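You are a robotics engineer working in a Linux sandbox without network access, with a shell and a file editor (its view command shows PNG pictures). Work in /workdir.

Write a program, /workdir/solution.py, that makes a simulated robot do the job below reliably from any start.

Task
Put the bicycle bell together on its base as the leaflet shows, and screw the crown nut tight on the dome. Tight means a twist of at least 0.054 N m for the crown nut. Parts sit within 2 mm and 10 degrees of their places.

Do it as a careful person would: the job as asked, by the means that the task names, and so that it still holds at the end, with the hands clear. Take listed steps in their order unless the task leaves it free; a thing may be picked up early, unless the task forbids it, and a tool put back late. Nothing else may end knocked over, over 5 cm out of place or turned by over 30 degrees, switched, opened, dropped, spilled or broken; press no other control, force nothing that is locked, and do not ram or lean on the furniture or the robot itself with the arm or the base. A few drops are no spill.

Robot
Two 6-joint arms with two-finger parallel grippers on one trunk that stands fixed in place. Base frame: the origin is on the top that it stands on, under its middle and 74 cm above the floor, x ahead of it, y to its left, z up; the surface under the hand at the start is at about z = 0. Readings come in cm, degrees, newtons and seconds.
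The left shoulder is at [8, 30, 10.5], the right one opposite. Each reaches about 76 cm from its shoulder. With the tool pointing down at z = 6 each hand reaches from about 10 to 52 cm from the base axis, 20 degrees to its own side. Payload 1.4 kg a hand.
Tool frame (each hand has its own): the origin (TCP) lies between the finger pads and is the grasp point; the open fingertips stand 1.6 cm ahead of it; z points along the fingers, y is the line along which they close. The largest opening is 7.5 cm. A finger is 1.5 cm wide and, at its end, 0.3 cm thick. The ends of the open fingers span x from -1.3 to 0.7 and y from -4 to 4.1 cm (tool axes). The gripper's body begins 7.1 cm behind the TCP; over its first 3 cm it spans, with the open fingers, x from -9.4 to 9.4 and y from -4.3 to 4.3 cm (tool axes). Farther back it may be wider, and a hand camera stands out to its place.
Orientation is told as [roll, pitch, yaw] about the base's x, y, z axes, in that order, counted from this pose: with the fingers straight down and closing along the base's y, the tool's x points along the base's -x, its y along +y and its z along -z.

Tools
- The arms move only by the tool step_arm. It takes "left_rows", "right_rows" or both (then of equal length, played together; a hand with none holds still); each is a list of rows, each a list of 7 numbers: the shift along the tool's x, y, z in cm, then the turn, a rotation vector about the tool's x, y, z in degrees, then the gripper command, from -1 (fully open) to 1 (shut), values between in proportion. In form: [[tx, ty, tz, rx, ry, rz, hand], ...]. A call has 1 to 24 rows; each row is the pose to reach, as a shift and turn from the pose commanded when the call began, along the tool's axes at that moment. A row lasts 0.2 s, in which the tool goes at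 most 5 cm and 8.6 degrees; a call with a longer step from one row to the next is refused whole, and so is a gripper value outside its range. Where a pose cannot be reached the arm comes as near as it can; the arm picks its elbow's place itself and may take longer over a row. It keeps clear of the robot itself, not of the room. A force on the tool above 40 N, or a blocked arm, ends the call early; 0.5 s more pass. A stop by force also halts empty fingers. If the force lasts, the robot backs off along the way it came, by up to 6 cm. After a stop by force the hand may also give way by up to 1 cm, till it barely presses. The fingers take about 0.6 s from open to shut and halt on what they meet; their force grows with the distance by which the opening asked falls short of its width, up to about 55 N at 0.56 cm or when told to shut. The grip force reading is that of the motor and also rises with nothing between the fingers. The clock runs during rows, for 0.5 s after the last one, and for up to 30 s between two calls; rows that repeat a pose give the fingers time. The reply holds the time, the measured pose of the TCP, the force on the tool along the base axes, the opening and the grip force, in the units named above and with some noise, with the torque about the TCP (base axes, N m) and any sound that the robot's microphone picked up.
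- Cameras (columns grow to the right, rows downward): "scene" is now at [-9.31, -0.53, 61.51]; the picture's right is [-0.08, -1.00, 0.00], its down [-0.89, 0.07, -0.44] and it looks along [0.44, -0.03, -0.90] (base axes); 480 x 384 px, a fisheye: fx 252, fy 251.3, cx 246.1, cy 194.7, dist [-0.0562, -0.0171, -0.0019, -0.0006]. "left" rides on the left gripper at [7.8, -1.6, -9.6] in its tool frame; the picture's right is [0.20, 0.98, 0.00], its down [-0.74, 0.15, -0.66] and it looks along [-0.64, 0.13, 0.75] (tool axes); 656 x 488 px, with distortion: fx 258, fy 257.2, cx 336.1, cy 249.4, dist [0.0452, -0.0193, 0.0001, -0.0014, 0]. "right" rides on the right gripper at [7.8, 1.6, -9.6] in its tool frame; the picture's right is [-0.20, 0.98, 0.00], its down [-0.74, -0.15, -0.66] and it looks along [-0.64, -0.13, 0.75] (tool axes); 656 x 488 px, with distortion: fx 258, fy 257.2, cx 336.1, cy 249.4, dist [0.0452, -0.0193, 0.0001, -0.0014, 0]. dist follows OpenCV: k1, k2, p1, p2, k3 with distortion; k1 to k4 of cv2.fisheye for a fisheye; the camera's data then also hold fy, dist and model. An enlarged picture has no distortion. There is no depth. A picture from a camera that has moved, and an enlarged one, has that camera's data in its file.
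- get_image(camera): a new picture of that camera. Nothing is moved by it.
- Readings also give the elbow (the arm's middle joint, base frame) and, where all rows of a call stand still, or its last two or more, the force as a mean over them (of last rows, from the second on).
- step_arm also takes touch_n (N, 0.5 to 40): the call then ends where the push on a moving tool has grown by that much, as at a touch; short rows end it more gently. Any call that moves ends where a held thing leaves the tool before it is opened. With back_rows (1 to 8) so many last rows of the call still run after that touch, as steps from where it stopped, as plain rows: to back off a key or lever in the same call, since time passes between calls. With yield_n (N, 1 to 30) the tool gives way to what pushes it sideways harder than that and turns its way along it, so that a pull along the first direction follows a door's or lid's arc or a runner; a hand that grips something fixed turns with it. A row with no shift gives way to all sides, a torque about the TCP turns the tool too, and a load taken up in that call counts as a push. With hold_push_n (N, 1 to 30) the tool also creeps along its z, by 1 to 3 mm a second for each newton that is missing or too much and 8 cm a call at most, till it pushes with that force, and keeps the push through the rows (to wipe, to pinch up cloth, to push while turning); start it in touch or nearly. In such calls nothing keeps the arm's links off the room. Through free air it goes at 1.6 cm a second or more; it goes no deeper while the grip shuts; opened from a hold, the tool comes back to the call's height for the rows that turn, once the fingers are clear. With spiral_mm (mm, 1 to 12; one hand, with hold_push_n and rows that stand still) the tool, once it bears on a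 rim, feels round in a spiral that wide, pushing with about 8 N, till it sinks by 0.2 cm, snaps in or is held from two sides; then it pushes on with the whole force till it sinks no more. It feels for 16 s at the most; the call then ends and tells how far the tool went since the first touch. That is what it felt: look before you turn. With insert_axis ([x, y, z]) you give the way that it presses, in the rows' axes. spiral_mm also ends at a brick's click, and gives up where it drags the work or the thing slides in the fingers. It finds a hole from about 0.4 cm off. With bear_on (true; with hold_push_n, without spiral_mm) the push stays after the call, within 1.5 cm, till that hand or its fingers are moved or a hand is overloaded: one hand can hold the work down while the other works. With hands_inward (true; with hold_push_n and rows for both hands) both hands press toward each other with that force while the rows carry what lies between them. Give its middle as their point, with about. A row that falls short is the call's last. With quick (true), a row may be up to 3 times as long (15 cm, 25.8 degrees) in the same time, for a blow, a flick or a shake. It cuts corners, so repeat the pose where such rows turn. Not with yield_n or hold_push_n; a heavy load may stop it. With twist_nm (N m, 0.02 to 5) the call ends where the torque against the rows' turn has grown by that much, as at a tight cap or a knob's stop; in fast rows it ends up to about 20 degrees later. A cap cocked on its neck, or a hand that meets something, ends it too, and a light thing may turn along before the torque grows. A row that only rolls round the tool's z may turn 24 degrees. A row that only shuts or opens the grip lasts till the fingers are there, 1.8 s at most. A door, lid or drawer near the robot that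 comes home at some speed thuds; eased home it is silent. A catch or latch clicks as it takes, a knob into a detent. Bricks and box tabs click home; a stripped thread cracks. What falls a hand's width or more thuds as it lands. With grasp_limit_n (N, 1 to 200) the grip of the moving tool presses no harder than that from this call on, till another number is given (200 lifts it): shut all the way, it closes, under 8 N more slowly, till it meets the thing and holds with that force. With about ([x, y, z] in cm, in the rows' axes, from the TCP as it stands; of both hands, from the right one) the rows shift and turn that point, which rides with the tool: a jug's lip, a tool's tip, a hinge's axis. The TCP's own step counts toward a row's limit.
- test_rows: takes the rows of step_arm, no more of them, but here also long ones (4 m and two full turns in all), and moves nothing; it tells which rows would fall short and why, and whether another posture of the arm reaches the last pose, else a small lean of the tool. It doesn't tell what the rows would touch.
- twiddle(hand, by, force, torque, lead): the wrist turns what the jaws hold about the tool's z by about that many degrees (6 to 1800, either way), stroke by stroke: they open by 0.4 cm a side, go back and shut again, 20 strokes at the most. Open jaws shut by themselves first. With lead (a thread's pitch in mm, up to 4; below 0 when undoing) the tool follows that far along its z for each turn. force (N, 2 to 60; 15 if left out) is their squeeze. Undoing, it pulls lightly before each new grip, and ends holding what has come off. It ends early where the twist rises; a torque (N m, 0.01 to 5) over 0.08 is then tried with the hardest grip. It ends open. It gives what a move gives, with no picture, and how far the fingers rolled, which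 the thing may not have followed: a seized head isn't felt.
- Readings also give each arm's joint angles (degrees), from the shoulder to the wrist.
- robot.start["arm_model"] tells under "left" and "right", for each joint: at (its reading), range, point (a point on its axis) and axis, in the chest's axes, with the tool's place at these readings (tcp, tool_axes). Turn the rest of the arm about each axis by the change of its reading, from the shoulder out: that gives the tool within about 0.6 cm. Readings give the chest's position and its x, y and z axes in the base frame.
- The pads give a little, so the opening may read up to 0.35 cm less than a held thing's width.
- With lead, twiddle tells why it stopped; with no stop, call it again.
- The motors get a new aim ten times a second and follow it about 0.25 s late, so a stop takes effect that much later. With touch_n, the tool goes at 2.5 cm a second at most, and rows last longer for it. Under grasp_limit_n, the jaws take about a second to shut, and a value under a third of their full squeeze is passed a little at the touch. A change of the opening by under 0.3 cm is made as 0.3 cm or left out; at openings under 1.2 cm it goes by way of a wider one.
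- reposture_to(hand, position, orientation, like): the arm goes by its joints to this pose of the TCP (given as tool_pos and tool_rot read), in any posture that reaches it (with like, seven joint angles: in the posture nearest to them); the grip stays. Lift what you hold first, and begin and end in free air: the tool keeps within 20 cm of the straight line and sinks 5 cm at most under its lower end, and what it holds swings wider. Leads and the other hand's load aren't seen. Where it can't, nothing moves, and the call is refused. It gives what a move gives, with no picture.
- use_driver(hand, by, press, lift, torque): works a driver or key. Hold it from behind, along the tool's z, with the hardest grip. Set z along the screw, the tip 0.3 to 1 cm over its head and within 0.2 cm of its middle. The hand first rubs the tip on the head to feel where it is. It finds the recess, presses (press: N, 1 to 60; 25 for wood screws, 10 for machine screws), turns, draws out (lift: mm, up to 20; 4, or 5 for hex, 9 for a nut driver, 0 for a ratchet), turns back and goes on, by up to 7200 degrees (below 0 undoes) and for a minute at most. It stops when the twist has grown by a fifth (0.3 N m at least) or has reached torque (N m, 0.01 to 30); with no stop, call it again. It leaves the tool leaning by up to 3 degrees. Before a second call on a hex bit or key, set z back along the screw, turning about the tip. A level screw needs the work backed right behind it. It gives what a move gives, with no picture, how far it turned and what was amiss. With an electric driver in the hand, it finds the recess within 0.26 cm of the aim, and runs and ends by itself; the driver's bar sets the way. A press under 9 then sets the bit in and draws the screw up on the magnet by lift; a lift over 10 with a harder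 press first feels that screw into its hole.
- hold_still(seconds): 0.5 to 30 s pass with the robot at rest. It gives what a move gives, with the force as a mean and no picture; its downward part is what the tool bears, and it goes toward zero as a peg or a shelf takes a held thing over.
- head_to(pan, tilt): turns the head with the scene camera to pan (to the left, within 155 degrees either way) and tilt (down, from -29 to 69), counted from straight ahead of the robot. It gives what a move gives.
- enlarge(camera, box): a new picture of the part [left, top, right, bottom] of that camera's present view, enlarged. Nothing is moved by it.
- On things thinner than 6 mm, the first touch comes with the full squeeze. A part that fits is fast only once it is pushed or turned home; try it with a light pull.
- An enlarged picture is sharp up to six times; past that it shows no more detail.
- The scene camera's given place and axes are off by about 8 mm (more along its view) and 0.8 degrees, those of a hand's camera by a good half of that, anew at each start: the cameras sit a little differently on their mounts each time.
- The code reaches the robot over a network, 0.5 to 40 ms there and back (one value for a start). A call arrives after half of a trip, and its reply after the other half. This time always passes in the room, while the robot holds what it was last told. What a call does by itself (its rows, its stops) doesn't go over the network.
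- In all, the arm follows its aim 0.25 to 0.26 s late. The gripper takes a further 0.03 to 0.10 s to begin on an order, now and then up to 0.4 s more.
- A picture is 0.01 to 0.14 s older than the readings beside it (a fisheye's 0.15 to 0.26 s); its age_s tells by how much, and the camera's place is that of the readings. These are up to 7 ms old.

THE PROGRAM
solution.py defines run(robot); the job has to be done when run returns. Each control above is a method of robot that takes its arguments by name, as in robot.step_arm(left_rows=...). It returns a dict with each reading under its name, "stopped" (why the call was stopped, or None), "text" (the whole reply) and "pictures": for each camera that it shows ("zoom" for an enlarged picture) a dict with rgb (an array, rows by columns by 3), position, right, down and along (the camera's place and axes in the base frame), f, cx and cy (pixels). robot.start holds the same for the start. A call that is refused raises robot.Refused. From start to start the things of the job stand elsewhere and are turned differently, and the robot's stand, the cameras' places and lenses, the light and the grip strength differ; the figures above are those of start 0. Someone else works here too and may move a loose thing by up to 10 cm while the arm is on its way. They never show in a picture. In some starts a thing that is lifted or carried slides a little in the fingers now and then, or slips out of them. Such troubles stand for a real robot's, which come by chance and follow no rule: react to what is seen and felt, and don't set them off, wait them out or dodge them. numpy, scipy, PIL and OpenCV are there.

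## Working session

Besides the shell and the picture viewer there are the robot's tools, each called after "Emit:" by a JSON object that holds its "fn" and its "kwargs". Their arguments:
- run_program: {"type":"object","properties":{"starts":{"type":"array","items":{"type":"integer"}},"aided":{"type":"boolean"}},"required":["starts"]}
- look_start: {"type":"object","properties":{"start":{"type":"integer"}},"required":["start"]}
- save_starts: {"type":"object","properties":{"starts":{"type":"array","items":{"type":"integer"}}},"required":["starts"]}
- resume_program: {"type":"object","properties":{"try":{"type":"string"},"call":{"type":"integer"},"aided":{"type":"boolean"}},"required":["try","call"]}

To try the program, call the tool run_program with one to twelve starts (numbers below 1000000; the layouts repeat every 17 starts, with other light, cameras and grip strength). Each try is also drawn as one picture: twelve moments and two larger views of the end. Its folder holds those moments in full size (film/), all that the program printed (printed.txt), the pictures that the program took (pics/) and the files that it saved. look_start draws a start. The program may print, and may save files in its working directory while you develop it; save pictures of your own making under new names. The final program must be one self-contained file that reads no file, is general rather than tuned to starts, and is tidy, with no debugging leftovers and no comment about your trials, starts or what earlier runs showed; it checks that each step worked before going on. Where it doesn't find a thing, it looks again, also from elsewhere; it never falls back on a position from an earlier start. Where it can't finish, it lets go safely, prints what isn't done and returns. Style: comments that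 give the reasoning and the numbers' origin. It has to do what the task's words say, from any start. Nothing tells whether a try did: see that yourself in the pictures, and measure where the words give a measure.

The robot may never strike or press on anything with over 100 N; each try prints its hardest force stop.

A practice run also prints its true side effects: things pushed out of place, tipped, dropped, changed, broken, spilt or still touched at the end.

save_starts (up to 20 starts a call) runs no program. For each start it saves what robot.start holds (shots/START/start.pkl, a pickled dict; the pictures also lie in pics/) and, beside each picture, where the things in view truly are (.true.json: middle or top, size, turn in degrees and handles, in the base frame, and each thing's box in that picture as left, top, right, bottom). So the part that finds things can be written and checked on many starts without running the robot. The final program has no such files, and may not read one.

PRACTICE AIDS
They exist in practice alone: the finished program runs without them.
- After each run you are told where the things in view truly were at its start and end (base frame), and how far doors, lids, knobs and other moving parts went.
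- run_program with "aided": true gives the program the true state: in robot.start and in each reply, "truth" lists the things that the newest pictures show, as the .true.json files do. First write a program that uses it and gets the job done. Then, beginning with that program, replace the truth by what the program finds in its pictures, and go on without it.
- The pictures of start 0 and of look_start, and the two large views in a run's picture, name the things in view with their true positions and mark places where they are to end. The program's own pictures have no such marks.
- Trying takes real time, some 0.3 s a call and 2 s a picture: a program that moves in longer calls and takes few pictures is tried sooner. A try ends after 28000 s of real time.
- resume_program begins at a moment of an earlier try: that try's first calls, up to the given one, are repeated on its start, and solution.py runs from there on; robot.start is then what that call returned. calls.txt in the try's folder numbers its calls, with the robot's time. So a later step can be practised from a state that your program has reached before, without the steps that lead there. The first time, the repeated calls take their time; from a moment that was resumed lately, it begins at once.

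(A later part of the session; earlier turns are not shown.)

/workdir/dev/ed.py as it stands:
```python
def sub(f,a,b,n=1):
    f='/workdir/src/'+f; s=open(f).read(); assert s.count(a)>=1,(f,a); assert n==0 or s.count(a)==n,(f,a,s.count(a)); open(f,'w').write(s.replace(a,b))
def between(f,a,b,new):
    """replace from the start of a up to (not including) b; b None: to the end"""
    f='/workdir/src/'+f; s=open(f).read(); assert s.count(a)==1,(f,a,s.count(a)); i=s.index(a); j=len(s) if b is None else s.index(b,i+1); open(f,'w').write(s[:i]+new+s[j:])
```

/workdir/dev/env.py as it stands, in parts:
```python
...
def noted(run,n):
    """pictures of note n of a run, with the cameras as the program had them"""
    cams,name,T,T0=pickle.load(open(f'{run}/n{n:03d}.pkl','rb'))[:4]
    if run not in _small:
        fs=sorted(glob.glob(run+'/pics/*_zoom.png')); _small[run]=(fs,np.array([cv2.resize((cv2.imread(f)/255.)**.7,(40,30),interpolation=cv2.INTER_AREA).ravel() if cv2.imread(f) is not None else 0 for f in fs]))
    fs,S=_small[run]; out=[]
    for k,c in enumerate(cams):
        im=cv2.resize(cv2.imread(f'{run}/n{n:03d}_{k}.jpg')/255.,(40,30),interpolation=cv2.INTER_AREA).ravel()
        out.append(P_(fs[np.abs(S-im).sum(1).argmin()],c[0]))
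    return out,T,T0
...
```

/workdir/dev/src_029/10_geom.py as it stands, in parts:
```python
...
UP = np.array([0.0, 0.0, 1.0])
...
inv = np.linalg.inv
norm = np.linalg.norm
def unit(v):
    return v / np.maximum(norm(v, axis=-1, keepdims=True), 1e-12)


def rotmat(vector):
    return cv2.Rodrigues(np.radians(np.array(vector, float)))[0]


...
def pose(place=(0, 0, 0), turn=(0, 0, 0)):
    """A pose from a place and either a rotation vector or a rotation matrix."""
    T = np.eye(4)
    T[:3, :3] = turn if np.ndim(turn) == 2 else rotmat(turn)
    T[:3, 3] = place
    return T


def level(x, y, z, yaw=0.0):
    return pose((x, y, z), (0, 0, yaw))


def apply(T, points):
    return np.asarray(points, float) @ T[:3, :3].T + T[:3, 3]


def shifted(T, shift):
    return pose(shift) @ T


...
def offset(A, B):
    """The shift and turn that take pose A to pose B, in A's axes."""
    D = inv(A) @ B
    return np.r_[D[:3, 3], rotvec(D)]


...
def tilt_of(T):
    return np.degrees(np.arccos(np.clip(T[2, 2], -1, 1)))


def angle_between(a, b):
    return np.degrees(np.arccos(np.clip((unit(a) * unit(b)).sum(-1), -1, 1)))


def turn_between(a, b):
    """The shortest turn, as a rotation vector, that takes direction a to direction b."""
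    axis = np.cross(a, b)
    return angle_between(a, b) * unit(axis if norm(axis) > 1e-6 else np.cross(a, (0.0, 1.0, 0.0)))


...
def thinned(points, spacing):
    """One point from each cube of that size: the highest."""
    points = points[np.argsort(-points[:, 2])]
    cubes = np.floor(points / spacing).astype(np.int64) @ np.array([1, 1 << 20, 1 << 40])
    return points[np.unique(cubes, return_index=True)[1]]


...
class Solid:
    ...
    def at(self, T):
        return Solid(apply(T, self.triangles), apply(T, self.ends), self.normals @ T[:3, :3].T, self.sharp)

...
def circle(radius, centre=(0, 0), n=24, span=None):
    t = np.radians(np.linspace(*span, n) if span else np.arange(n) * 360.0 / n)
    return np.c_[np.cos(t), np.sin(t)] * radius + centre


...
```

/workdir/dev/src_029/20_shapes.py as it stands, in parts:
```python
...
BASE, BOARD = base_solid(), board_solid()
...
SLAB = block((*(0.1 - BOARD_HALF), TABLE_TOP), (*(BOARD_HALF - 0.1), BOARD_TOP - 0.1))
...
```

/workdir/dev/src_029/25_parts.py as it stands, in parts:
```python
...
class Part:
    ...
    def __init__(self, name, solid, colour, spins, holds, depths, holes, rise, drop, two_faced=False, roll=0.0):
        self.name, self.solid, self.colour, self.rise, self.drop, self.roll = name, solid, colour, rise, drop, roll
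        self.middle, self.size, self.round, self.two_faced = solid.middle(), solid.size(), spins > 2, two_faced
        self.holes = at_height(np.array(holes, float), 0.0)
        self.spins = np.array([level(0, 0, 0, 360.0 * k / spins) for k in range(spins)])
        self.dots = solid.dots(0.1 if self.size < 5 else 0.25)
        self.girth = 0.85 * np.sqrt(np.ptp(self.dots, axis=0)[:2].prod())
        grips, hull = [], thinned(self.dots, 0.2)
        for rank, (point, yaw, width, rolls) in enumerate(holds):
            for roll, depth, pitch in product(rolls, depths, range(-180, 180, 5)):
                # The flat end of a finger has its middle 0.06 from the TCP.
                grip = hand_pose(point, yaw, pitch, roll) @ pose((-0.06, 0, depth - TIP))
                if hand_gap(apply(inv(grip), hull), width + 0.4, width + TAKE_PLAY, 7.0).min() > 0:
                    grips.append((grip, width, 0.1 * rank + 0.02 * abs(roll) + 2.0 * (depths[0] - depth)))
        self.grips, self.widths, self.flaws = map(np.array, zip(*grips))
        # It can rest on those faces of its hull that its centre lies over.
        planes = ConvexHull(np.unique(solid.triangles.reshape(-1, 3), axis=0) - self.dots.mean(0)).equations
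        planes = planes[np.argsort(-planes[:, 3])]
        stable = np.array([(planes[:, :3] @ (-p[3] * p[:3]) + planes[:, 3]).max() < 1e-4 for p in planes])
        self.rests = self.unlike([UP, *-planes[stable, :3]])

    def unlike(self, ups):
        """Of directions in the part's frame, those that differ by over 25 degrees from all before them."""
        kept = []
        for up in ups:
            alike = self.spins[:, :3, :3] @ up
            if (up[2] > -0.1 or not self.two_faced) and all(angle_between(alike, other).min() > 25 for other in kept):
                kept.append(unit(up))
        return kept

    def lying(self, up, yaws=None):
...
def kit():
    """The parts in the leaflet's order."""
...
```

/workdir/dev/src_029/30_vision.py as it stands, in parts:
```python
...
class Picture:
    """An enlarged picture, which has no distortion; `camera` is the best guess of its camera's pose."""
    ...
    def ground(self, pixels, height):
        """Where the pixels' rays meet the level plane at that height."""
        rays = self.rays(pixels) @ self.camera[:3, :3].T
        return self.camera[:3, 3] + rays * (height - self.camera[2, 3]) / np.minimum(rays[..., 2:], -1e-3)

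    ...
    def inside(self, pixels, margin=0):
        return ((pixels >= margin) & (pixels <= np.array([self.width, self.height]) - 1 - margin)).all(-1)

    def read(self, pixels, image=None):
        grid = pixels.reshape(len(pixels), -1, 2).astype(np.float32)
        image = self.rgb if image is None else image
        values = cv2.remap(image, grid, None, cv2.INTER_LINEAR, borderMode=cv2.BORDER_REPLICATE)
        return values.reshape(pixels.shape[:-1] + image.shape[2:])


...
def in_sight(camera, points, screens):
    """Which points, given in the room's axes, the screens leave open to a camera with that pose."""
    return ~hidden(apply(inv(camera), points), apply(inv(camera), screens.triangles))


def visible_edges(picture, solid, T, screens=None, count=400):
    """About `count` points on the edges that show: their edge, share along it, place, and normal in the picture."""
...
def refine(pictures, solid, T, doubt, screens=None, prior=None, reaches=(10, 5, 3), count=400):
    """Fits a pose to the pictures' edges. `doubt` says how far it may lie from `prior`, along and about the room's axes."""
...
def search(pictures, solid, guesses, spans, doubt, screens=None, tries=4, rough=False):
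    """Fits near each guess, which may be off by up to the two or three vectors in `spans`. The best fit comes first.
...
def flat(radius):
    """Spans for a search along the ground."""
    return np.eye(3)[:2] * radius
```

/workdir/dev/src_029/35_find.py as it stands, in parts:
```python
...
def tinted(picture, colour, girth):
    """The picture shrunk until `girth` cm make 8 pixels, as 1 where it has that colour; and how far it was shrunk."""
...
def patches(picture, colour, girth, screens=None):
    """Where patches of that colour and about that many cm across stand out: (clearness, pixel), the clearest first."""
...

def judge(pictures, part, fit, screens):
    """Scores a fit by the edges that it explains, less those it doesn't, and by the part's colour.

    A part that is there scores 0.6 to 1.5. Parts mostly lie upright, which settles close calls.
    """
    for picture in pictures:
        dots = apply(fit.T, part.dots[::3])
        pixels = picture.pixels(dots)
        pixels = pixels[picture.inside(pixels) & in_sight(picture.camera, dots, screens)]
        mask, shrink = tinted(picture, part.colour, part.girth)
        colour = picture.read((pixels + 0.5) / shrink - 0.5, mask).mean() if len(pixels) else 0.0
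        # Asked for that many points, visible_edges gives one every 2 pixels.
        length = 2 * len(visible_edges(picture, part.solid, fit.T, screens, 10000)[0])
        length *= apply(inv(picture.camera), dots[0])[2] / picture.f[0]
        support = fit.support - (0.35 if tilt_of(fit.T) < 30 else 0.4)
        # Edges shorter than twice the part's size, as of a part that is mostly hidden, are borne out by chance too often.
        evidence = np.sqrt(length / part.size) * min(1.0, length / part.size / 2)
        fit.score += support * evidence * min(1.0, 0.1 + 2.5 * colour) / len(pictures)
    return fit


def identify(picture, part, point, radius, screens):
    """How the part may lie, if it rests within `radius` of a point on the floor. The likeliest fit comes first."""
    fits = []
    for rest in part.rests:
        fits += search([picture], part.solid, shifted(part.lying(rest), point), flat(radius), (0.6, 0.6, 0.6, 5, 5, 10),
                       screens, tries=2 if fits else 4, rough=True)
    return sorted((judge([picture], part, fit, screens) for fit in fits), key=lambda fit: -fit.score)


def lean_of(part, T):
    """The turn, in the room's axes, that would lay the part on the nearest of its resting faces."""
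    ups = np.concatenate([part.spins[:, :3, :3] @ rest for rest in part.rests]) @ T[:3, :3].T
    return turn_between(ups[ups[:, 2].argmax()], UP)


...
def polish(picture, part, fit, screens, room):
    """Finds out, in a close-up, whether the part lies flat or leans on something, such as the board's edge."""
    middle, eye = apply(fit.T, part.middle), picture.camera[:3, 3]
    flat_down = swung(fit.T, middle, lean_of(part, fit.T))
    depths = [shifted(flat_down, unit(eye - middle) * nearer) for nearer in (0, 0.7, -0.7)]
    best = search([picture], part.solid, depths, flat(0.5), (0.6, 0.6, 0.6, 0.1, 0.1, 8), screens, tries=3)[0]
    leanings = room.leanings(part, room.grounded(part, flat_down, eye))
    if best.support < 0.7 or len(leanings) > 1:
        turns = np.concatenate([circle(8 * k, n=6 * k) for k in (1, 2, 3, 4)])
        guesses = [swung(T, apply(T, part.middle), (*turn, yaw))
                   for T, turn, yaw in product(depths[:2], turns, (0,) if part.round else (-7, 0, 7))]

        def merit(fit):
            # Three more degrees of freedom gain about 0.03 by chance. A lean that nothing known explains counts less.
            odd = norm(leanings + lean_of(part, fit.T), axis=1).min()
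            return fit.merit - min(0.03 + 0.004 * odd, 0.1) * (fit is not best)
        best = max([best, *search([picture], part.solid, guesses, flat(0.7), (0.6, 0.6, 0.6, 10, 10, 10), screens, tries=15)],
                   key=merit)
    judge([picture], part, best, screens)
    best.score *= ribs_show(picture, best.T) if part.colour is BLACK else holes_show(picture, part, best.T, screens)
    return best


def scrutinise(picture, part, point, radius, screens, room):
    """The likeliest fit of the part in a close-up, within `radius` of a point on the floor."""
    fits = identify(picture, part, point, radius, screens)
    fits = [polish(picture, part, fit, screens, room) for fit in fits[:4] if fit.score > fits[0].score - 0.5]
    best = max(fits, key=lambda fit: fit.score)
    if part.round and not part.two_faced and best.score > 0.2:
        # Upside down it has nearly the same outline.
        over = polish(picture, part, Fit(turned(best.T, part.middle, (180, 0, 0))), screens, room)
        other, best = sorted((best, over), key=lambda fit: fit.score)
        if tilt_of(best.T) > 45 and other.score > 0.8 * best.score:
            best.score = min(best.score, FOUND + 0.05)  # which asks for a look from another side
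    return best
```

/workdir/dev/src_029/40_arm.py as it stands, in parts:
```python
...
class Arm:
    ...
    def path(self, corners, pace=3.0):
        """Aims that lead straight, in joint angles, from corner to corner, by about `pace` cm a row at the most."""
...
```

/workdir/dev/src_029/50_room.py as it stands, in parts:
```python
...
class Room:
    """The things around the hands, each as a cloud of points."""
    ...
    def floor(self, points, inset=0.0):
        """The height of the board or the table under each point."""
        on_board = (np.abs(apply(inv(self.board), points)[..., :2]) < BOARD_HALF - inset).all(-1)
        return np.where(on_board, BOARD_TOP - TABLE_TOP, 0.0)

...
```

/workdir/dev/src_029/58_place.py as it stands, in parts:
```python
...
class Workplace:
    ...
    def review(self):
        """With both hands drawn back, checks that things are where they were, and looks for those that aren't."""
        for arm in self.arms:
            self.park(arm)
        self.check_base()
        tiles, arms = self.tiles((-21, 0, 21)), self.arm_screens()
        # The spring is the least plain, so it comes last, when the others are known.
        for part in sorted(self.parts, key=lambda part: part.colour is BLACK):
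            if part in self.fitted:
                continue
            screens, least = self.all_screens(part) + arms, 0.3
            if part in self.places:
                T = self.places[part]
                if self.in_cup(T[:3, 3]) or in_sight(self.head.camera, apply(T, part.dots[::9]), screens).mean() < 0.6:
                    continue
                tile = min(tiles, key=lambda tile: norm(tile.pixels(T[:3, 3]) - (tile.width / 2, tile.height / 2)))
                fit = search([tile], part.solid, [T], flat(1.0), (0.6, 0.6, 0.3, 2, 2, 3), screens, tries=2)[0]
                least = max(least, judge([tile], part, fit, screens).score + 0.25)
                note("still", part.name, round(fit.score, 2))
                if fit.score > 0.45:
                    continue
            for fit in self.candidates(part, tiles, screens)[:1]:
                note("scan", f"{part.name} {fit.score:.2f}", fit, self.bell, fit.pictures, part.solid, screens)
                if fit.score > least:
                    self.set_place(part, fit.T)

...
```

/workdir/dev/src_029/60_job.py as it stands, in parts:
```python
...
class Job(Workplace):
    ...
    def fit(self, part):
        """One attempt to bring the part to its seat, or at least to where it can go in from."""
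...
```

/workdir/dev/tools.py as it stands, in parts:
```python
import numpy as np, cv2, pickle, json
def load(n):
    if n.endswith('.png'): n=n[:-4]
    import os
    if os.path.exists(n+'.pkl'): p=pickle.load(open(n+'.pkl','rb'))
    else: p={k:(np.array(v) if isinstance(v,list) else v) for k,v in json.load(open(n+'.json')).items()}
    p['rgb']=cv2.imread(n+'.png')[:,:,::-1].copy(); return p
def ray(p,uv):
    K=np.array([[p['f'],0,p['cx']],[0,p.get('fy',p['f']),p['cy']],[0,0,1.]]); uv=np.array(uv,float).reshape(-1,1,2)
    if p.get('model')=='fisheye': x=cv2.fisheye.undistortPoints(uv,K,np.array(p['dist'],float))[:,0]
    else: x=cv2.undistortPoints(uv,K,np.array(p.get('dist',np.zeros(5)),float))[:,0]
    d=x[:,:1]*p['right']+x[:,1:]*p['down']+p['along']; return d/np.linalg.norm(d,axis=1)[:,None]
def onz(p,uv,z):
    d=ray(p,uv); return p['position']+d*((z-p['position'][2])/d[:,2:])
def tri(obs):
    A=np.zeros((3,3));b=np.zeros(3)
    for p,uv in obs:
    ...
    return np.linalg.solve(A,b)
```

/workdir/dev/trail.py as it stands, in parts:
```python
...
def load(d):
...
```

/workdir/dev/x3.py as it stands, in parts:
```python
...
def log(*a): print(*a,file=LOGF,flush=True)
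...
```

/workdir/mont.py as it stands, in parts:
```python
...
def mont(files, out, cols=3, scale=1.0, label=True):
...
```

```bash
cd /workdir; cat dev/i1.py; cat > /tmp/e3.py <<'EOF'
exec(open('/workdir/dev/ed.py').read())
sub('25_parts.py','''        self.rests = self.unlike([UP, *-planes[stable, :3]])

    def unlike(self, ups):
        """Of directions in the part's frame, those that differ by over 25 degrees from all before them."""
        kept = []
        for up in ups:
            alike = self.spins[:, :3, :3] @ up
            if (up[2] > -0.1 or not self.two_faced) and all(angle_between(alike, other).min() > 25 for other in kept):
                kept.append(unit(up))
        return kept
''','''        self.rests = self.unlike([UP, *-planes[stable, :3]], 25)
        self.sides = self.unlike([rotmat((*turn, 0)) @ UP for tilt in range(0, 181, 15) for turn in circle(tilt, n=72)], 14)

    def unlike(self, directions, apart):
        """Of directions in the part's frame, those that differ by over so many degrees from all before them."""
        kept = []
        for direction in directions:
            alike = self.spins[:, None, :3, :3] @ direction
            if (direction[2] > -0.1 or not self.two_faced) and (not kept or angle_between(alike, kept).min() > apart):
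                kept.append(unit(direction))
        return kept
''')
sub('35_find.py','''def lean_of(part, T):''','''def tumbled(picture, part, point, radius, screens):
    """The same for a part that may be turned any way at all, as after a fall: its patch of colour says which to try."""
    mask, shrink = tinted(picture, part.colour, 0.7 * part.girth)
    eye, height, spots = picture.camera[:3, 3], point[2] + part.size / 4, np.argwhere(mask)[:, ::-1]
    spots = picture.ground((spots + 0.5) * shrink, height)
    middles = (picture.ground(pixel, height) for _, pixel in patches(picture, part.colour, part.girth, screens))
    middle = next((middle for middle in middles if norm((middle - point)[:2]) < radius + part.size / 2), None)
    if middle is None:
        return []
    for _ in range(3):
        middle = np.r_[spots[norm(spots - middle, axis=1) < 0.7 * part.size], [middle]].mean(0)
    spins = pose(middle, turn_between(UP, eye - middle)) @ np.array([level(0, 0, 0, yaw) for yaw in range(0, 360, 10)])
    poses, overlaps = [], []
    for side in part.sides:
        T = pose(turn=turn_between(side, UP))
        shadow = thinned(apply(T, part.dots) * (1, 1, 0), part.girth / 10)
        poses += list(spins @ shifted(T, -np.r_[shadow.mean(0)[:2], apply(T, part.middle)[2]]))
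        pixels = picture.pixels((shadow - shadow.mean(0)) @ spins[:, :3, :3].swapaxes(1, 2) + middle)
        overlaps += list((picture.read((pixels + 0.5) / shrink - 0.5, mask) - 0.35).sum(1))
    guesses = np.array(poses)[np.argsort(overlaps)[::-1][:200]]
    fits = search([picture], part.solid, guesses, flat(0.15 * part.size), (0.6, 0.6, 0.6, 10, 10, 10), screens, 6, True)
    return sorted((judge([picture], part, fit, screens) for fit in fits), key=lambda fit: -fit.score)


def lean_of(part, T):''')
EOF
python3 /tmp/e3.py
```

```text
exec(open('/workdir/dev/env.py').read())
def trail(run):
    f=open(run+'/sights.pkl','rb'); out=[]
    while True:
        try: out+=pickle.load(f)[-1]
        except EOFError: return out
if __name__=='__main__':
    st=int(sys.argv[1].split('start')[1])%17; F=Fake(st); ch={s:Chain(F.start,s) for s in('left','right')}
    for side,a,t in trail('/workdir/runs/'+sys.argv[1]):
        if float(sys.argv[2])<t<float(sys.argv[3]): T=ch[side].forward(a)[0][0]; print(side,t,apply(T,TIP*UP).round(2),Rotation.from_matrix(T[:3,:3]@FINGERS_DOWN).as_euler('xyz',degrees=True).round(1),a.round(1))
```

```bash
cd /workdir; cat > dev/k2.py <<'EOF'
exec(open('/workdir/dev/env.py').read())
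PARTS=kit()
def case(run,n):
    run='/workdir/runs/'+run; cams,name,T,T0=pickle.load(open(f'{run}/n{n:03d}.pkl','rb'))
    key=f'/tmp/case_{os.path.basename(run)}_{n}.pkl'
    if not os.path.exists(key):
        pic=noted(run,n)[0][0]; pic.cast=cams[0][3]; pickle.dump(pic.__dict__,open(key,'wb'))
    pic=Picture.__new__(Picture); pic.__dict__=pickle.load(open(key,'rb'))
    bell=pickle.load(open(run+'/sights.pkl','rb'))[4]; room=Room(); room.bell=room.board=bell
    part=next(p for p in PARTS if name.startswith(p.name)); point=T0[:3,3]
    screens=BASE.at(bell) if room.floor(point) else BASE.at(bell)+SLAB.at(bell)
    return pic,part,point,screens,room,T,name
def draw(pic,part,T,screens,name,text):
    im=np.clip((pic.rgb/255)**.7*255,0,255).astype(np.uint8)[:,:,::-1].copy(); P=visible_edges(pic,part.solid,T,screens,250)[2]
    for u in np.round(pic.pixels(apply(T,P))).astype(int): cv2.circle(im,tuple(map(int,u)),1,(0,255,0),-1)
    cv2.putText(im,text,(5,470),0,.8,(255,255,0),2); cv2.imwrite(name,im)
CASES=[('029_start192',n) for n in (36,38,40,55,65)]+[('029_start198',n) for n in (65,97,99,105,107,63,69)]
if __name__=='__main__':
    fs=[]
    for run,n in CASES:
        pic,part,point,screens,room,T,name=case(run,n); t=time.time(); fits=tumbled(pic,part,point,1.5,screens)
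        print(run,n,name,'|',' '.join(f'{f.score:.2f}/{f.support:.2f}/t{tilt_of(f.T):.0f}' for f in fits),round(time.time()-t,1),len(part.sides))
        if fits: fs.append(f'/tmp/t{len(fs)}.png'); draw(pic,part,fits[0].T,screens,fs[-1],f'{n} {fits[0].score:.2f} t{tilt_of(fits[0].T):.0f}')
    os.system('python3 /workdir/mont.py /tmp/m.png 4 0.55 '+' '.join(fs))
EOF
python3 dev/k2.py
```

```text
029_start192 36 thumb lever -0.01 t0 | 0.46/0.59/t147 0.45/0.58/t146 0.35/0.61/t129 0.04/0.42/t115 -0.06/0.37/t132 -0.08/0.36/t118 1.0 182
029_start192 38 thumb lever 0.37 t69 | 0.13/0.48/t124 0.04/0.42/t54 -0.02/0.39/t126 -0.04/0.38/t38 -0.12/0.34/t104 -0.18/0.32/t129 1.0 182
029_start192 40 thumb lever 0.45 t77 | 0.13/0.47/t129 0.07/0.44/t101 -0.02/0.39/t37 -0.17/0.32/t123 -0.26/0.29/t77 -0.29/0.28/t136 1.0 182
029_start192 55 thumb lever 0.67 t147 | 0.48/0.59/t147 0.36/0.54/t147 0.31/0.53/t149 0.29/0.52/t149 0.01/0.41/t144 -0.12/0.35/t121 1.1 182
029_start192 65 thumb lever 0.86 t90 | 0.14/0.48/t65 -0.11/0.35/t103 -0.19/0.32/t75 -0.24/0.29/t61 -0.25/0.30/t81 -0.34/0.26/t75 1.1 182
029_start198 65 lever spring 0.01 t128 | 0.28/0.56/t36 0.20/0.52/t64 0.19/0.53/t34 0.15/0.49/t78 0.07/0.45/t89 0.02/0.42/t94 0.7 92
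029_start198 97 lever spring 0.54 t18 | 0.04/0.42/t32 0.02/0.42/t133 -0.11/0.34/t129 -0.15/0.31/t36 -0.16/0.30/t111 -0.38/0.18/t41 0.7 92
029_start198 99 lever spring 0.39 t162 | 0.59/0.63/t17 0.29/0.54/t64 0.25/0.52/t147 0.22/0.50/t110 0.20/0.50/t154 0.12/0.46/t54 0.8 92
029_start198 105 lever spring 0.39 t21 | 0.40/0.55/t16 0.32/0.53/t16 -0.09/0.35/t99 -0.10/0.34/t96 -0.16/0.31/t108 -0.28/0.23/t68 0.8 92
029_start198 107 lever spring 0.64 t24 | 0.54/0.59/t16 0.53/0.65/t153 0.32/0.50/t24 0.30/0.54/t150 0.27/0.52/t168 0.19/0.49/t43 0.8 92
029_start198 63 lever spring 0.07 t140 | -0.30/0.24/t130 -0.32/0.23/t141 -0.33/0.23/t135 -0.35/0.22/t159 -0.35/0.22/t154 -0.37/0.21/t158 0.8 92
029_start198 69 lever spring 0.01 t108 |  0.0 92
```

View /tmp/m.png

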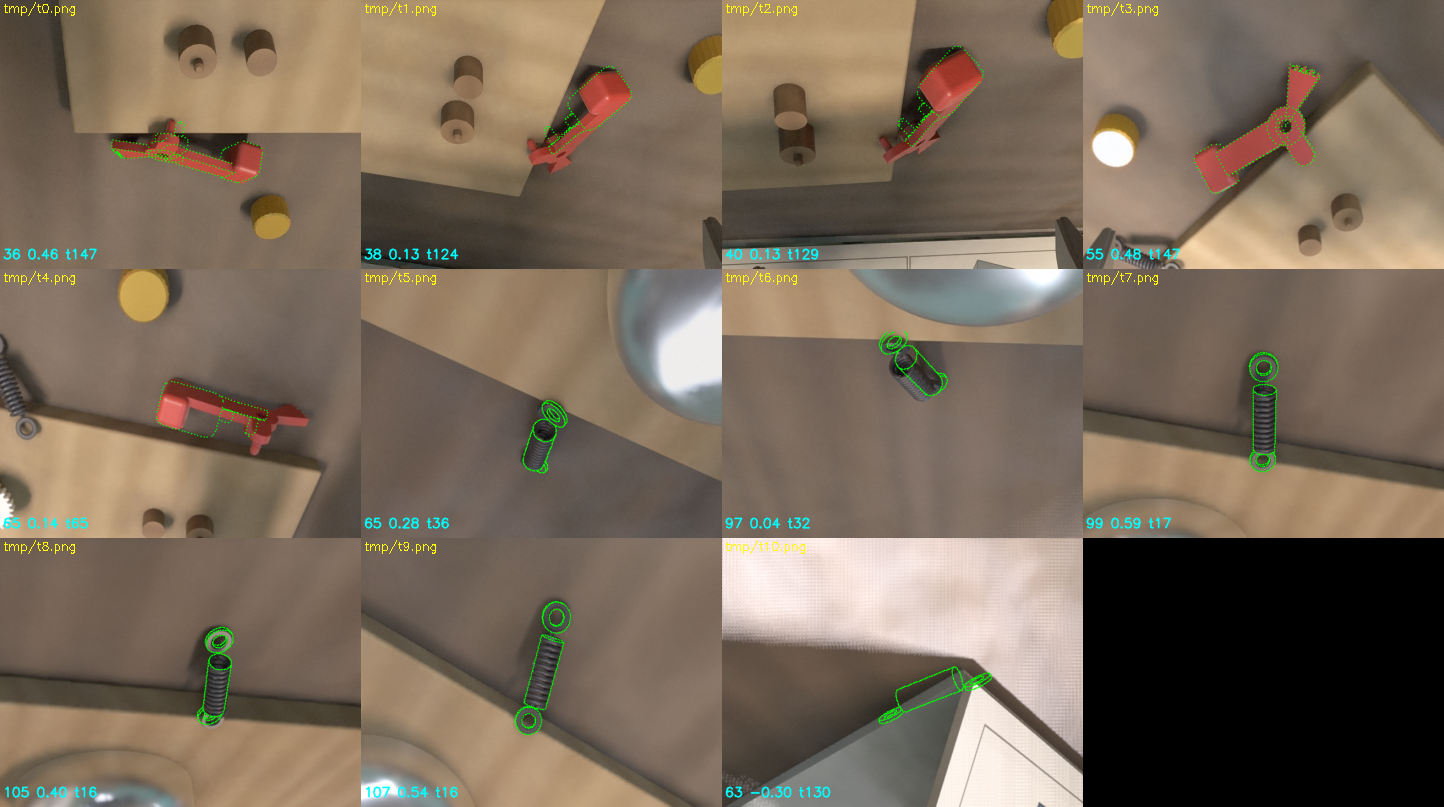

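```bash
cd /workdir; cat > dev/k3.py <<'EOF'
__name__='x'; exec(open('/workdir/dev/k2.py').read())
fs=[]
for run,n in CASES[:10]:
    pic,part,point,screens,room,T,name=case(run,n); m,s=tinted(pic,part.colour,.7*part.girth); print(n,s,m.shape,pic.cast)
    im=np.clip((pic.rgb/255)**.7*255,0,255)[:,:,::-1].copy(); M=cv2.resize(m,im.shape[1::-1],interpolation=cv2.INTER_NEAREST); im[...,1]+=70*M
    fs.append(f'/tmp/t{len(fs)}.png'); cv2.imwrite(fs[-1],im)
os.system('python3 /workdir/mont.py /tmp/m.png 4 0.5 '+' '.join(fs))
EOF
python3 dev/k3.py
```

```text
36 15.603741404375489 (31, 42) [-0.021  0.019]
38 14.710098646546497 (33, 45) [-0.021  0.019]
40 15.967654777181872 (31, 41) [-0.021  0.019]
55 15.693250125682507 (31, 42) [-0.018  0.058]
65 15.553726985002585 (31, 42) [-0.018  0.058]
65 8.145770702984233 (60, 81) [-0.02   0.072]
97 7.802856530691329 (63, 84) [-0.02   0.072]
99 8.17926027801613 (60, 80) [0.003 0.059]
105 8.279477957069322 (59, 79) [0.003 0.059]
107 8.095117580818377 (60, 81) [0.003 0.059][ WARN:0@1.077] global loadsave.cpp:1063 imwrite_ Unsupported depth image for selected encoder is fallbacked to CV_8U.
```

View /tmp/m.png

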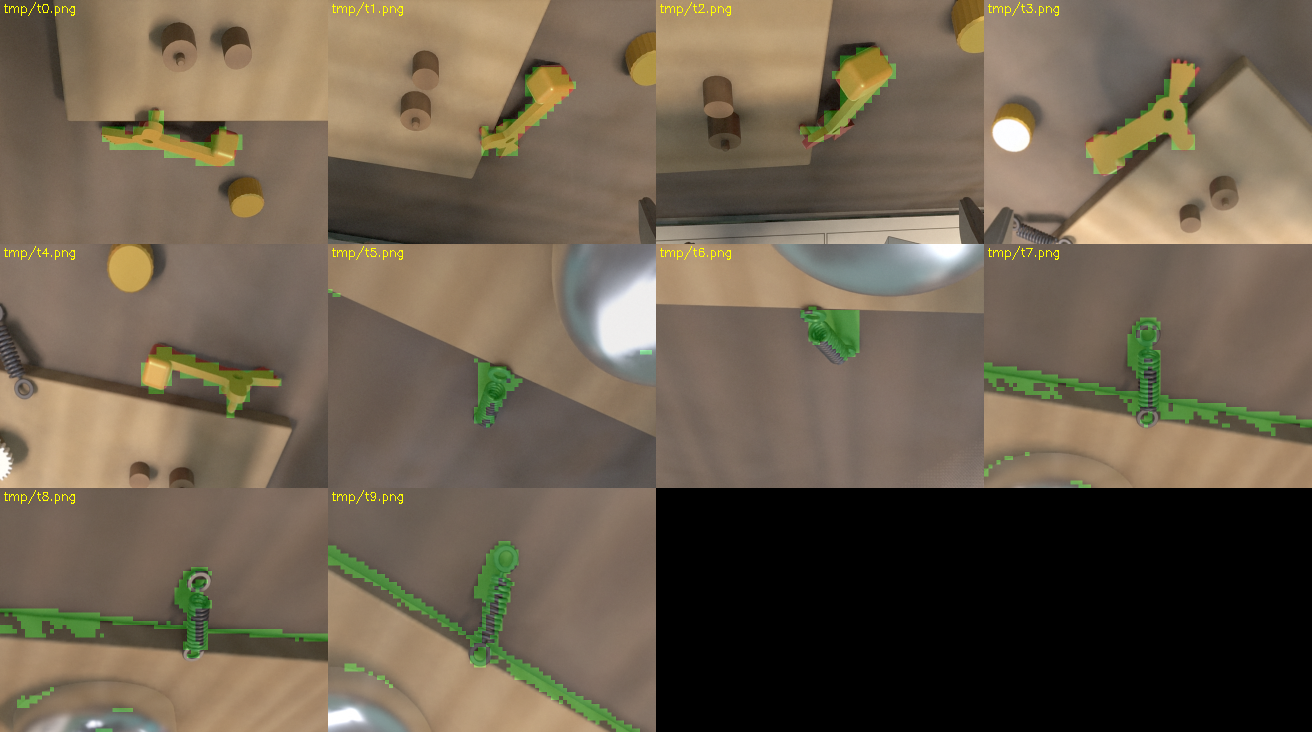

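```bash
cd /workdir; cat > dev/k3.py <<'EOF'
__name__='x'; exec(open('/workdir/dev/k2.py').read())
_search=search; TRUE={36:55,38:55,40:55,55:55,65:65}
def search(pics,solid,guesses,*a,**k):
    d=np.array([norm(offset(Tt,G)[3:]) for G in guesses]); o=np.argsort(d)[:4]
    print('   rank',o,'angle',d[o].round(),'shift',(apply(guesses[o[0]],part.middle)-apply(Tt,part.middle)).round(2))
    f=_search(pics,solid,guesses,*a,**k); print('   ',[(round(norm(offset(Tt,x.T)[3:])),round(x.support,2)) for x in f])
    x=_search(pics,solid,guesses[o[:1]],*a,**k)[0]; print('    from nearest',round(norm(offset(Tt,x.T)[3:])),round(x.support,2), 'true',refine(pics,solid,Tt,(.6,.6,.6,5,5,5),screens).support)
    return f
for run,n in CASES[:5]:
    Tt=case(run,TRUE[n])[5]; pic,part,point,screens,room,T,name=case(run,n); print(n,point); tumbled(pic,part,point,1.5,screens)
EOF
python3 dev/k3.py
```

```text
36 [39.718  5.282  0.012]
   rank [  9 109  29  66] angle [ 4.  8. 14. 14.] shift [ 0.33 -0.33  0.09]
    [(134, np.float64(0.61)), (10, np.float64(0.59)), (6, np.float64(0.58)), (38, np.float64(0.42)), (51, np.float64(0.37)), (83, np.float64(0.36))]
    from nearest 1 0.78 true 0.7782162626378086
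38 [39.341  4.596  0.876]
   rank [26  8 43 53] angle [ 6.  9. 11. 12.] shift [-1.36 -0.7   1.21]
    [(46, np.float64(0.48)), (158, np.float64(0.42)), (26, np.float64(0.39)), (176, np.float64(0.38)), (59, np.float64(0.34)), (22, np.float64(0.32))]
    from nearest 8 0.41 true 0.7605003019455586
40 [40.684  5.352 -0.002]
   rank [140  26 105  31] angle [ 8.  9. 10. 12.] shift [-1.26  0.02  0.38]
    [(32, np.float64(0.47)), (61, np.float64(0.44)), (174, np.float64(0.39)), (25, np.float64(0.32)), (135, np.float64(0.29)), (108, np.float64(0.28))]
    from nearest 8 0.38 true 0.5770157131542143
55 [39.439  5.626  0.068]
   rank [15 42 45 17] angle [ 4.  8. 12. 13.] shift [0.27 0.01 0.41]
    [(0, np.float64(0.59)), (6, np.float64(0.54)), (12, np.float64(0.53)), (11, np.float64(0.52)), (12, np.float64(0.41)), (49, np.float64(0.35))]
    from nearest 0 0.59 true 0.5817404919669227
65 [37.914  6.043  0.023]
   rank [ 10 144   0 125] angle [ 5.  9. 11. 13.] shift [-0.1  -0.06  0.16]
    [(79, np.float64(0.48)), (172, np.float64(0.35)), (26, np.float64(0.32)), (10, np.float64(0.3)), (52, np.float64(0.29)), (135, np.float64(0.26))]
    from nearest 1 0.72 true 0.7190316972807257
```

```bash
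cd /workdir; cat > /tmp/e4.py <<'EOF'
exec(open('/workdir/dev/ed.py').read())
between('35_find.py','''    guesses = np.array(poses)[np.argsort(overlaps)[::-1][:200]]''','''def lean_of''','''    ranked, fits, doubt = np.array(poses)[np.argsort(overlaps)[::-1]], [], (0.6, 0.6, 0.6, 10, 10, 10)
    # Shadows add to a dark part's patch, so poses that overlap it less well have their chance, too.
    for guesses in (ranked[:12], ranked[12:50], ranked[50:200]):
        for fit in search([picture], part.solid, guesses, flat(0.25 * part.size), doubt, screens, rough=True):
            depths = [shifted(fit.T, unit(eye - middle) * nearer) for nearer in (0, 0.8, -0.8, 1.6, -1.6)]
            fits.append(search([picture], part.solid, depths, flat(0.5), doubt, screens, tries=2)[0])
    return sorted((judge([picture], part, fit, screens) for fit in fits), key=lambda fit: -fit.score)


''')
EOF
python3 /tmp/e4.py; python3 dev/k2.py | cut -c1-200
```

```text
029_start192 36 thumb lever -0.01 t0 | 0.93/0.78/t147 0.65/0.66/t147 0.40/0.57/t130 0.28/0.79/t130 0.05/0.42/t114 -0.02/0.39/t132 -0.05/0.33/t131 -0.05/0.38/t118 -0.11/0.36/t158 -0.12/0.35/t130 -0.25/
029_start192 38 thumb lever 0.37 t69 | 0.90/0.76/t147 0.49/0.71/t128 0.45/0.65/t128 0.17/0.50/t125 0.16/0.49/t128 0.12/0.45/t58 0.11/0.45/t116 0.09/0.44/t125 0.01/0.40/t105 -0.05/0.38/t117 -0.13/0.34/
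029_start192 40 thumb lever 0.45 t77 | 0.54/0.62/t132 0.21/0.75/t77 0.17/0.50/t128 0.09/0.45/t92 0.08/0.45/t132 0.08/0.39/t26 0.07/0.43/t134 0.02/0.41/t137 -0.03/0.39/t37 -0.10/0.36/t49 -0.17/0.32/t13
029_start192 55 thumb lever 0.67 t147 | 0.49/0.59/t148 0.49/0.59/t147 0.48/0.59/t147 0.48/0.59/t147 0.47/0.58/t148 0.47/0.58/t148 0.46/0.58/t148 0.46/0.58/t148 -0.04/0.38/t64 -0.05/0.36/t65 -0.19/0.32
029_start192 65 thumb lever 0.86 t90 | 0.80/0.73/t90 0.15/0.49/t65 0.10/0.44/t91 0.04/0.42/t66 -0.00/0.40/t93 -0.04/0.38/t64 -0.07/0.37/t78 -0.07/0.37/t60 -0.08/0.37/t102 -0.17/0.33/t75 -0.24/0.30/t72
029_start198 65 lever spring 0.01 t128 | 0.67/0.74/t21 0.67/0.74/t21 0.31/0.57/t95 0.29/0.60/t80 0.19/0.51/t63 0.19/0.52/t35 0.17/0.50/t71 0.16/0.49/t120 0.14/0.47/t82 0.12/0.48/t107 0.10/0.46/t82 0.0
029_start198 97 lever spring 0.54 t18 | 0.29/0.59/t130 0.25/0.49/t25 0.17/0.52/t40 0.14/0.48/t148 0.08/0.44/t131 0.03/0.42/t132 -0.06/0.37/t132 -0.06/0.37/t136 -0.08/0.35/t34 -0.09/0.35/t131 -0.16/0.3
029_start198 99 lever spring 0.39 t162 | 0.61/0.64/t17 0.42/0.59/t20 0.40/0.59/t112 0.40/0.59/t112 0.36/0.61/t134 0.32/0.55/t64 0.29/0.58/t48 0.27/0.53/t157 0.27/0.55/t108 0.14/0.48/t49 0.12/0.46/t71 
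029_start198 105 lever spring 0.39 t21 | 0.42/0.59/t17 0.42/0.60/t76 0.39/0.59/t77 0.23/0.54/t161 0.14/0.49/t161 0.14/0.43/t28 0.07/0.44/t56 0.01/0.41/t98 -0.10/0.34/t68 -0.12/0.33/t37 -0.13/0.33/t97 
029_start198 107 lever spring 0.64 t24 | 0.62/0.63/t28 0.55/0.60/t19 0.53/0.59/t19 0.52/0.63/t150 0.50/0.63/t147 0.48/0.62/t156 0.24/0.51/t168 0.23/0.50/t41 0.20/0.44/t23 0.19/0.50/t99 0.15/0.47/t154 
029_start198 63 lever spring 0.07 t140 | -0.23/0.27/t143 -0.28/0.26/t53 -0.32/0.24/t128 -0.33/0.23/t129 -0.34/0.23/t160 -0.34/0.22/t157 -0.35/0.22/t159 -0.39/0.22/t151 -0.39/0.21/t162 -0.41/0.21/t76 -
029_start198 69 lever spring 0.01 t108 |  0.0 92
```

```bash
cd /workdir; cat > /tmp/e5.py <<'EOF'
exec(open('/workdir/dev/ed.py').read())
between('35_find.py','''def judge(pictures''','''def identify''','''def judge(picture, part, fit, screens):
    """Scores a fit by the edges that it explains, less those it doesn't, and by the part's colour.

    A part that is there scores 0.6 to 1.5. Parts mostly lie upright, which settles close calls.
    """
    dots = apply(fit.T, part.dots[::3])
    pixels = picture.pixels(dots)
    pixels = pixels[picture.inside(pixels) & in_sight(picture.camera, dots, screens)]
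    mask, shrink = tinted(picture, part.colour, part.girth)
    colour = picture.read((pixels + 0.5) / shrink - 0.5, mask).mean() if len(pixels) else 0.0
    # Asked for that many points, visible_edges gives one every 2 pixels.
    length = 2 * len(visible_edges(picture, part.solid, fit.T, screens, 10000)[0])
    length *= apply(inv(picture.camera), dots[0])[2] / picture.f[0] / part.size
    # Edges shorter than twice the part's size, as of a part that is mostly hidden, are borne out by chance too often.
    evidence = np.sqrt(length) * min(1.0, length / 2)
    fit.score = (fit.support - (0.35 if tilt_of(fit.T) < 30 else 0.4)) * evidence * min(1.0, 0.1 + 2.5 * colour)
    return fit


''')
sub('35_find.py','judge([picture], ','judge(picture, ',0)
sub('58_place.py','judge([tile], ','judge(tile, ')
sub('35_find.py','''        best = max([best, *search([picture], part.solid, guesses, flat(0.7), (0.6, 0.6, 0.6, 10, 10, 10), screens, tries=15)],
                   key=merit)
''','''        leaning = search([picture], part.solid, guesses, flat(0.7), (0.6, 0.6, 0.6, 10, 10, 10), screens, tries=15)
        best = max([best, fit, *leaning], key=merit)
''')
sub('35_find.py','''    best = max(fits, key=lambda fit: fit.score)
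    if part.round and''','''    if max(fit.score for fit in fits) < 0.7:
        fits += [polish(picture, part, fit, screens, room) for fit in tumbled(picture, part, point, radius, screens)[:2]
                 if fit.score > 0.2]
    best = max(fits, key=lambda fit: fit.score)
    if part.round and''')
EOF
python3 /tmp/e5.py; cat > dev/k3.py <<'EOF'
__name__='x'; exec(open('/workdir/dev/k2.py').read())
import re
C=list(CASES)
for f in sorted(glob.glob('/workdir/runs/02[68]_*/log.txt')):
    for m in re.finditer(r'#(\d+) .* inspect (.*) (-?\d\.\d\d) t(\d+) ',open(f).read()):
        if .15<float(m.group(3))<.7: C.append((f.split('/')[-2],int(m.group(1))))
fs=[]
for run,n in C[int(sys.argv[1])::2]:
    pic,part,point,screens,room,T,name=case(run,n); t=time.time(); f=scrutinise(pic,part,point,1.5,screens,room)
    print(run,n,name,'|',f'{f.score:.2f}/{f.support:.2f}/t{tilt_of(f.T):.0f}',round(time.time()-t,1),flush=True)
    draw(pic,part,f.T,screens,f'/tmp/u_{run[-3:]}_{n}.png',f'{run[-3:]} {n} {f.score:.2f} t{tilt_of(f.T):.0f}')
EOF
rm -f /tmp/u_*; (OMP_NUM_THREADS=1 python3 dev/k3.py 0 > /tmp/a.txt 2>&1 &); OMP_NUM_THREADS=1 timeout 570 python3 dev/k3.py 1 > /tmp/b.txt 2>&1; sleep 5; sort /tmp/a.txt /tmp/b.txt
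```

```text
026_start145 115 lever spring 0.56 t61 | 0.63/0.74/t61 11.6
026_start145 172 lever spring 0.47 t54 | 0.47/0.70/t54 11.8
026_start145 194 lever spring 0.38 t53 | 0.38/0.61/t53 11.5
026_start145 93 lever spring 0.57 t2 | 0.57/0.64/t0 11.8
026_start146 104 lever spring 0.66 t0 | 0.75/0.73/t0 2.5
026_start146 163 lever spring 0.66 t136 | 0.66/0.73/t136 15.1
026_start146 70 lever spring 0.18 t97 | 0.12/1.00/t90 13.8
026_start146 82 lever spring 0.51 t25 | 0.69/0.72/t24 14.6
026_start146 86 lever spring 0.40 t75 | 0.80/0.75/t23 14.4
026_start146 91 lever spring 0.59 t137 | 0.82/0.73/t26 8.9
026_start149 209 first striker ring 0.47 t36 | 0.59/0.64/t36 7.0
026_start149 215 first striker ring 0.61 t90 | 0.61/0.64/t30 10.0
026_start149 218 first striker ring 0.49 t124 | 0.48/0.59/t124 7.1
026_start149 220 first striker ring 0.33 t97 | 0.33/0.60/t97 6.0
026_start149 221 first striker ring 0.38 t88 | 0.33/0.53/t88 5.9
026_start149 223 first striker ring 0.34 t90 | 0.40/0.55/t118 6.3
026_start149 269 second striker ring 0.58 t39 | 0.58/0.63/t39 9.9
026_start149 275 second striker ring 0.53 t33 | 0.53/0.61/t33 7.9
026_start149 283 second striker ring 0.20 t108 | 0.17/0.52/t109 8.1
026_start149 284 second striker ring 0.31 t107 | 0.34/0.53/t72 7.5
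026_start149 350 second striker ring 0.30 t3 | 0.30/0.52/t3 5.8
026_start149 358 second striker ring 0.51 t33 | 0.51/0.60/t33 7.8
026_start149 360 second striker ring 0.29 t91 | 0.29/0.51/t91 7.7
026_start149 62 lever spring 0.62 t0 | 0.65/0.66/t4 13.9
028_start179 122 lever spring 0.49 t1 | 0.55/0.64/t1 11.5
028_start179 124 lever spring 0.49 t0 | 0.49/0.63/t0 11.4
028_start179 139 lever spring 0.55 t2 | 0.62/0.75/t53 11.5
028_start179 141 lever spring 0.31 t4 | 0.16/0.55/t34 14.5
028_start179 162 lever spring 0.47 t0 | 0.70/0.70/t0 12.5
028_start179 60 lever spring 0.44 t0 | 0.75/0.70/t0 14.1
028_start179 72 lever spring 0.49 t0 | 0.55/0.65/t0 9.8
028_start179 74 lever spring 0.62 t2 | 0.62/0.72/t2 11.4
028_start179 83 lever spring 0.60 t63 | 0.60/0.73/t63 12.6
028_start179 90 lever spring 0.50 t175 | 0.61/0.65/t6 14.1
028_start179 92 lever spring 0.55 t176 | 0.74/0.71/t0 13.3
028_start180 151 lever spring 0.59 t25 | 0.64/0.71/t26 13.8
028_start180 154 lever spring 0.62 t24 | 0.68/0.68/t25 13.8
028_start180 163 lever spring 0.68 t22 | 0.68/0.68/t22 14.4
028_start180 469 crown nut 0.69 t0 | 0.72/0.60/t0 4.4
028_start190 393 bell dome 0.19 t7 | 0.40/0.50/t0 14.1
029_start192 36 thumb lever -0.01 t0 | 1.46/0.78/t147 15.8
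029_start192 38 thumb lever 0.37 t69 | 1.05/0.69/t69 10.1
029_start192 40 thumb lever 0.45 t77 | 1.55/0.80/t147 15.5
029_start192 55 thumb lever 0.67 t147 | 0.69/0.59/t147 13.3
029_start192 65 thumb lever 0.86 t90 | 0.86/0.70/t90 4.0
029_start198 105 lever spring 0.39 t21 | 0.45/0.60/t16 14.2
029_start198 107 lever spring 0.64 t24 | 0.64/0.65/t24 14.7
029_start198 63 lever spring 0.07 t140 | 0.07/0.59/t140 10.5
029_start198 65 lever spring 0.01 t128 | 0.67/0.74/t21 12.4
029_start198 69 lever spring 0.01 t108 | 0.01/0.56/t108 8.4
029_start198 97 lever spring 0.54 t18 | 0.63/0.72/t19 12.3
029_start198 99 lever spring 0.39 t162 | 0.62/0.65/t17 14.4
```

```bash
cd /workdir; python3 mont.py /tmp/m.png 4 0.55 /tmp/u_192_38.png /tmp/u_192_40.png /tmp/u_198_97.png /tmp/u_198_105.png /tmp/u_145_115.png /tmp/u_145_172.png /tmp/u_146_163.png /tmp/u_179_139.png /tmp/u_179_141.png /tmp/u_179_83.png /tmp/u_149_215.png /tmp/u_149_218.png /tmp/u_149_269.png /tmp/u_149_358.png /tmp/u_190_393.png /tmp/u_146_70.png
```

```text
(no output)
```

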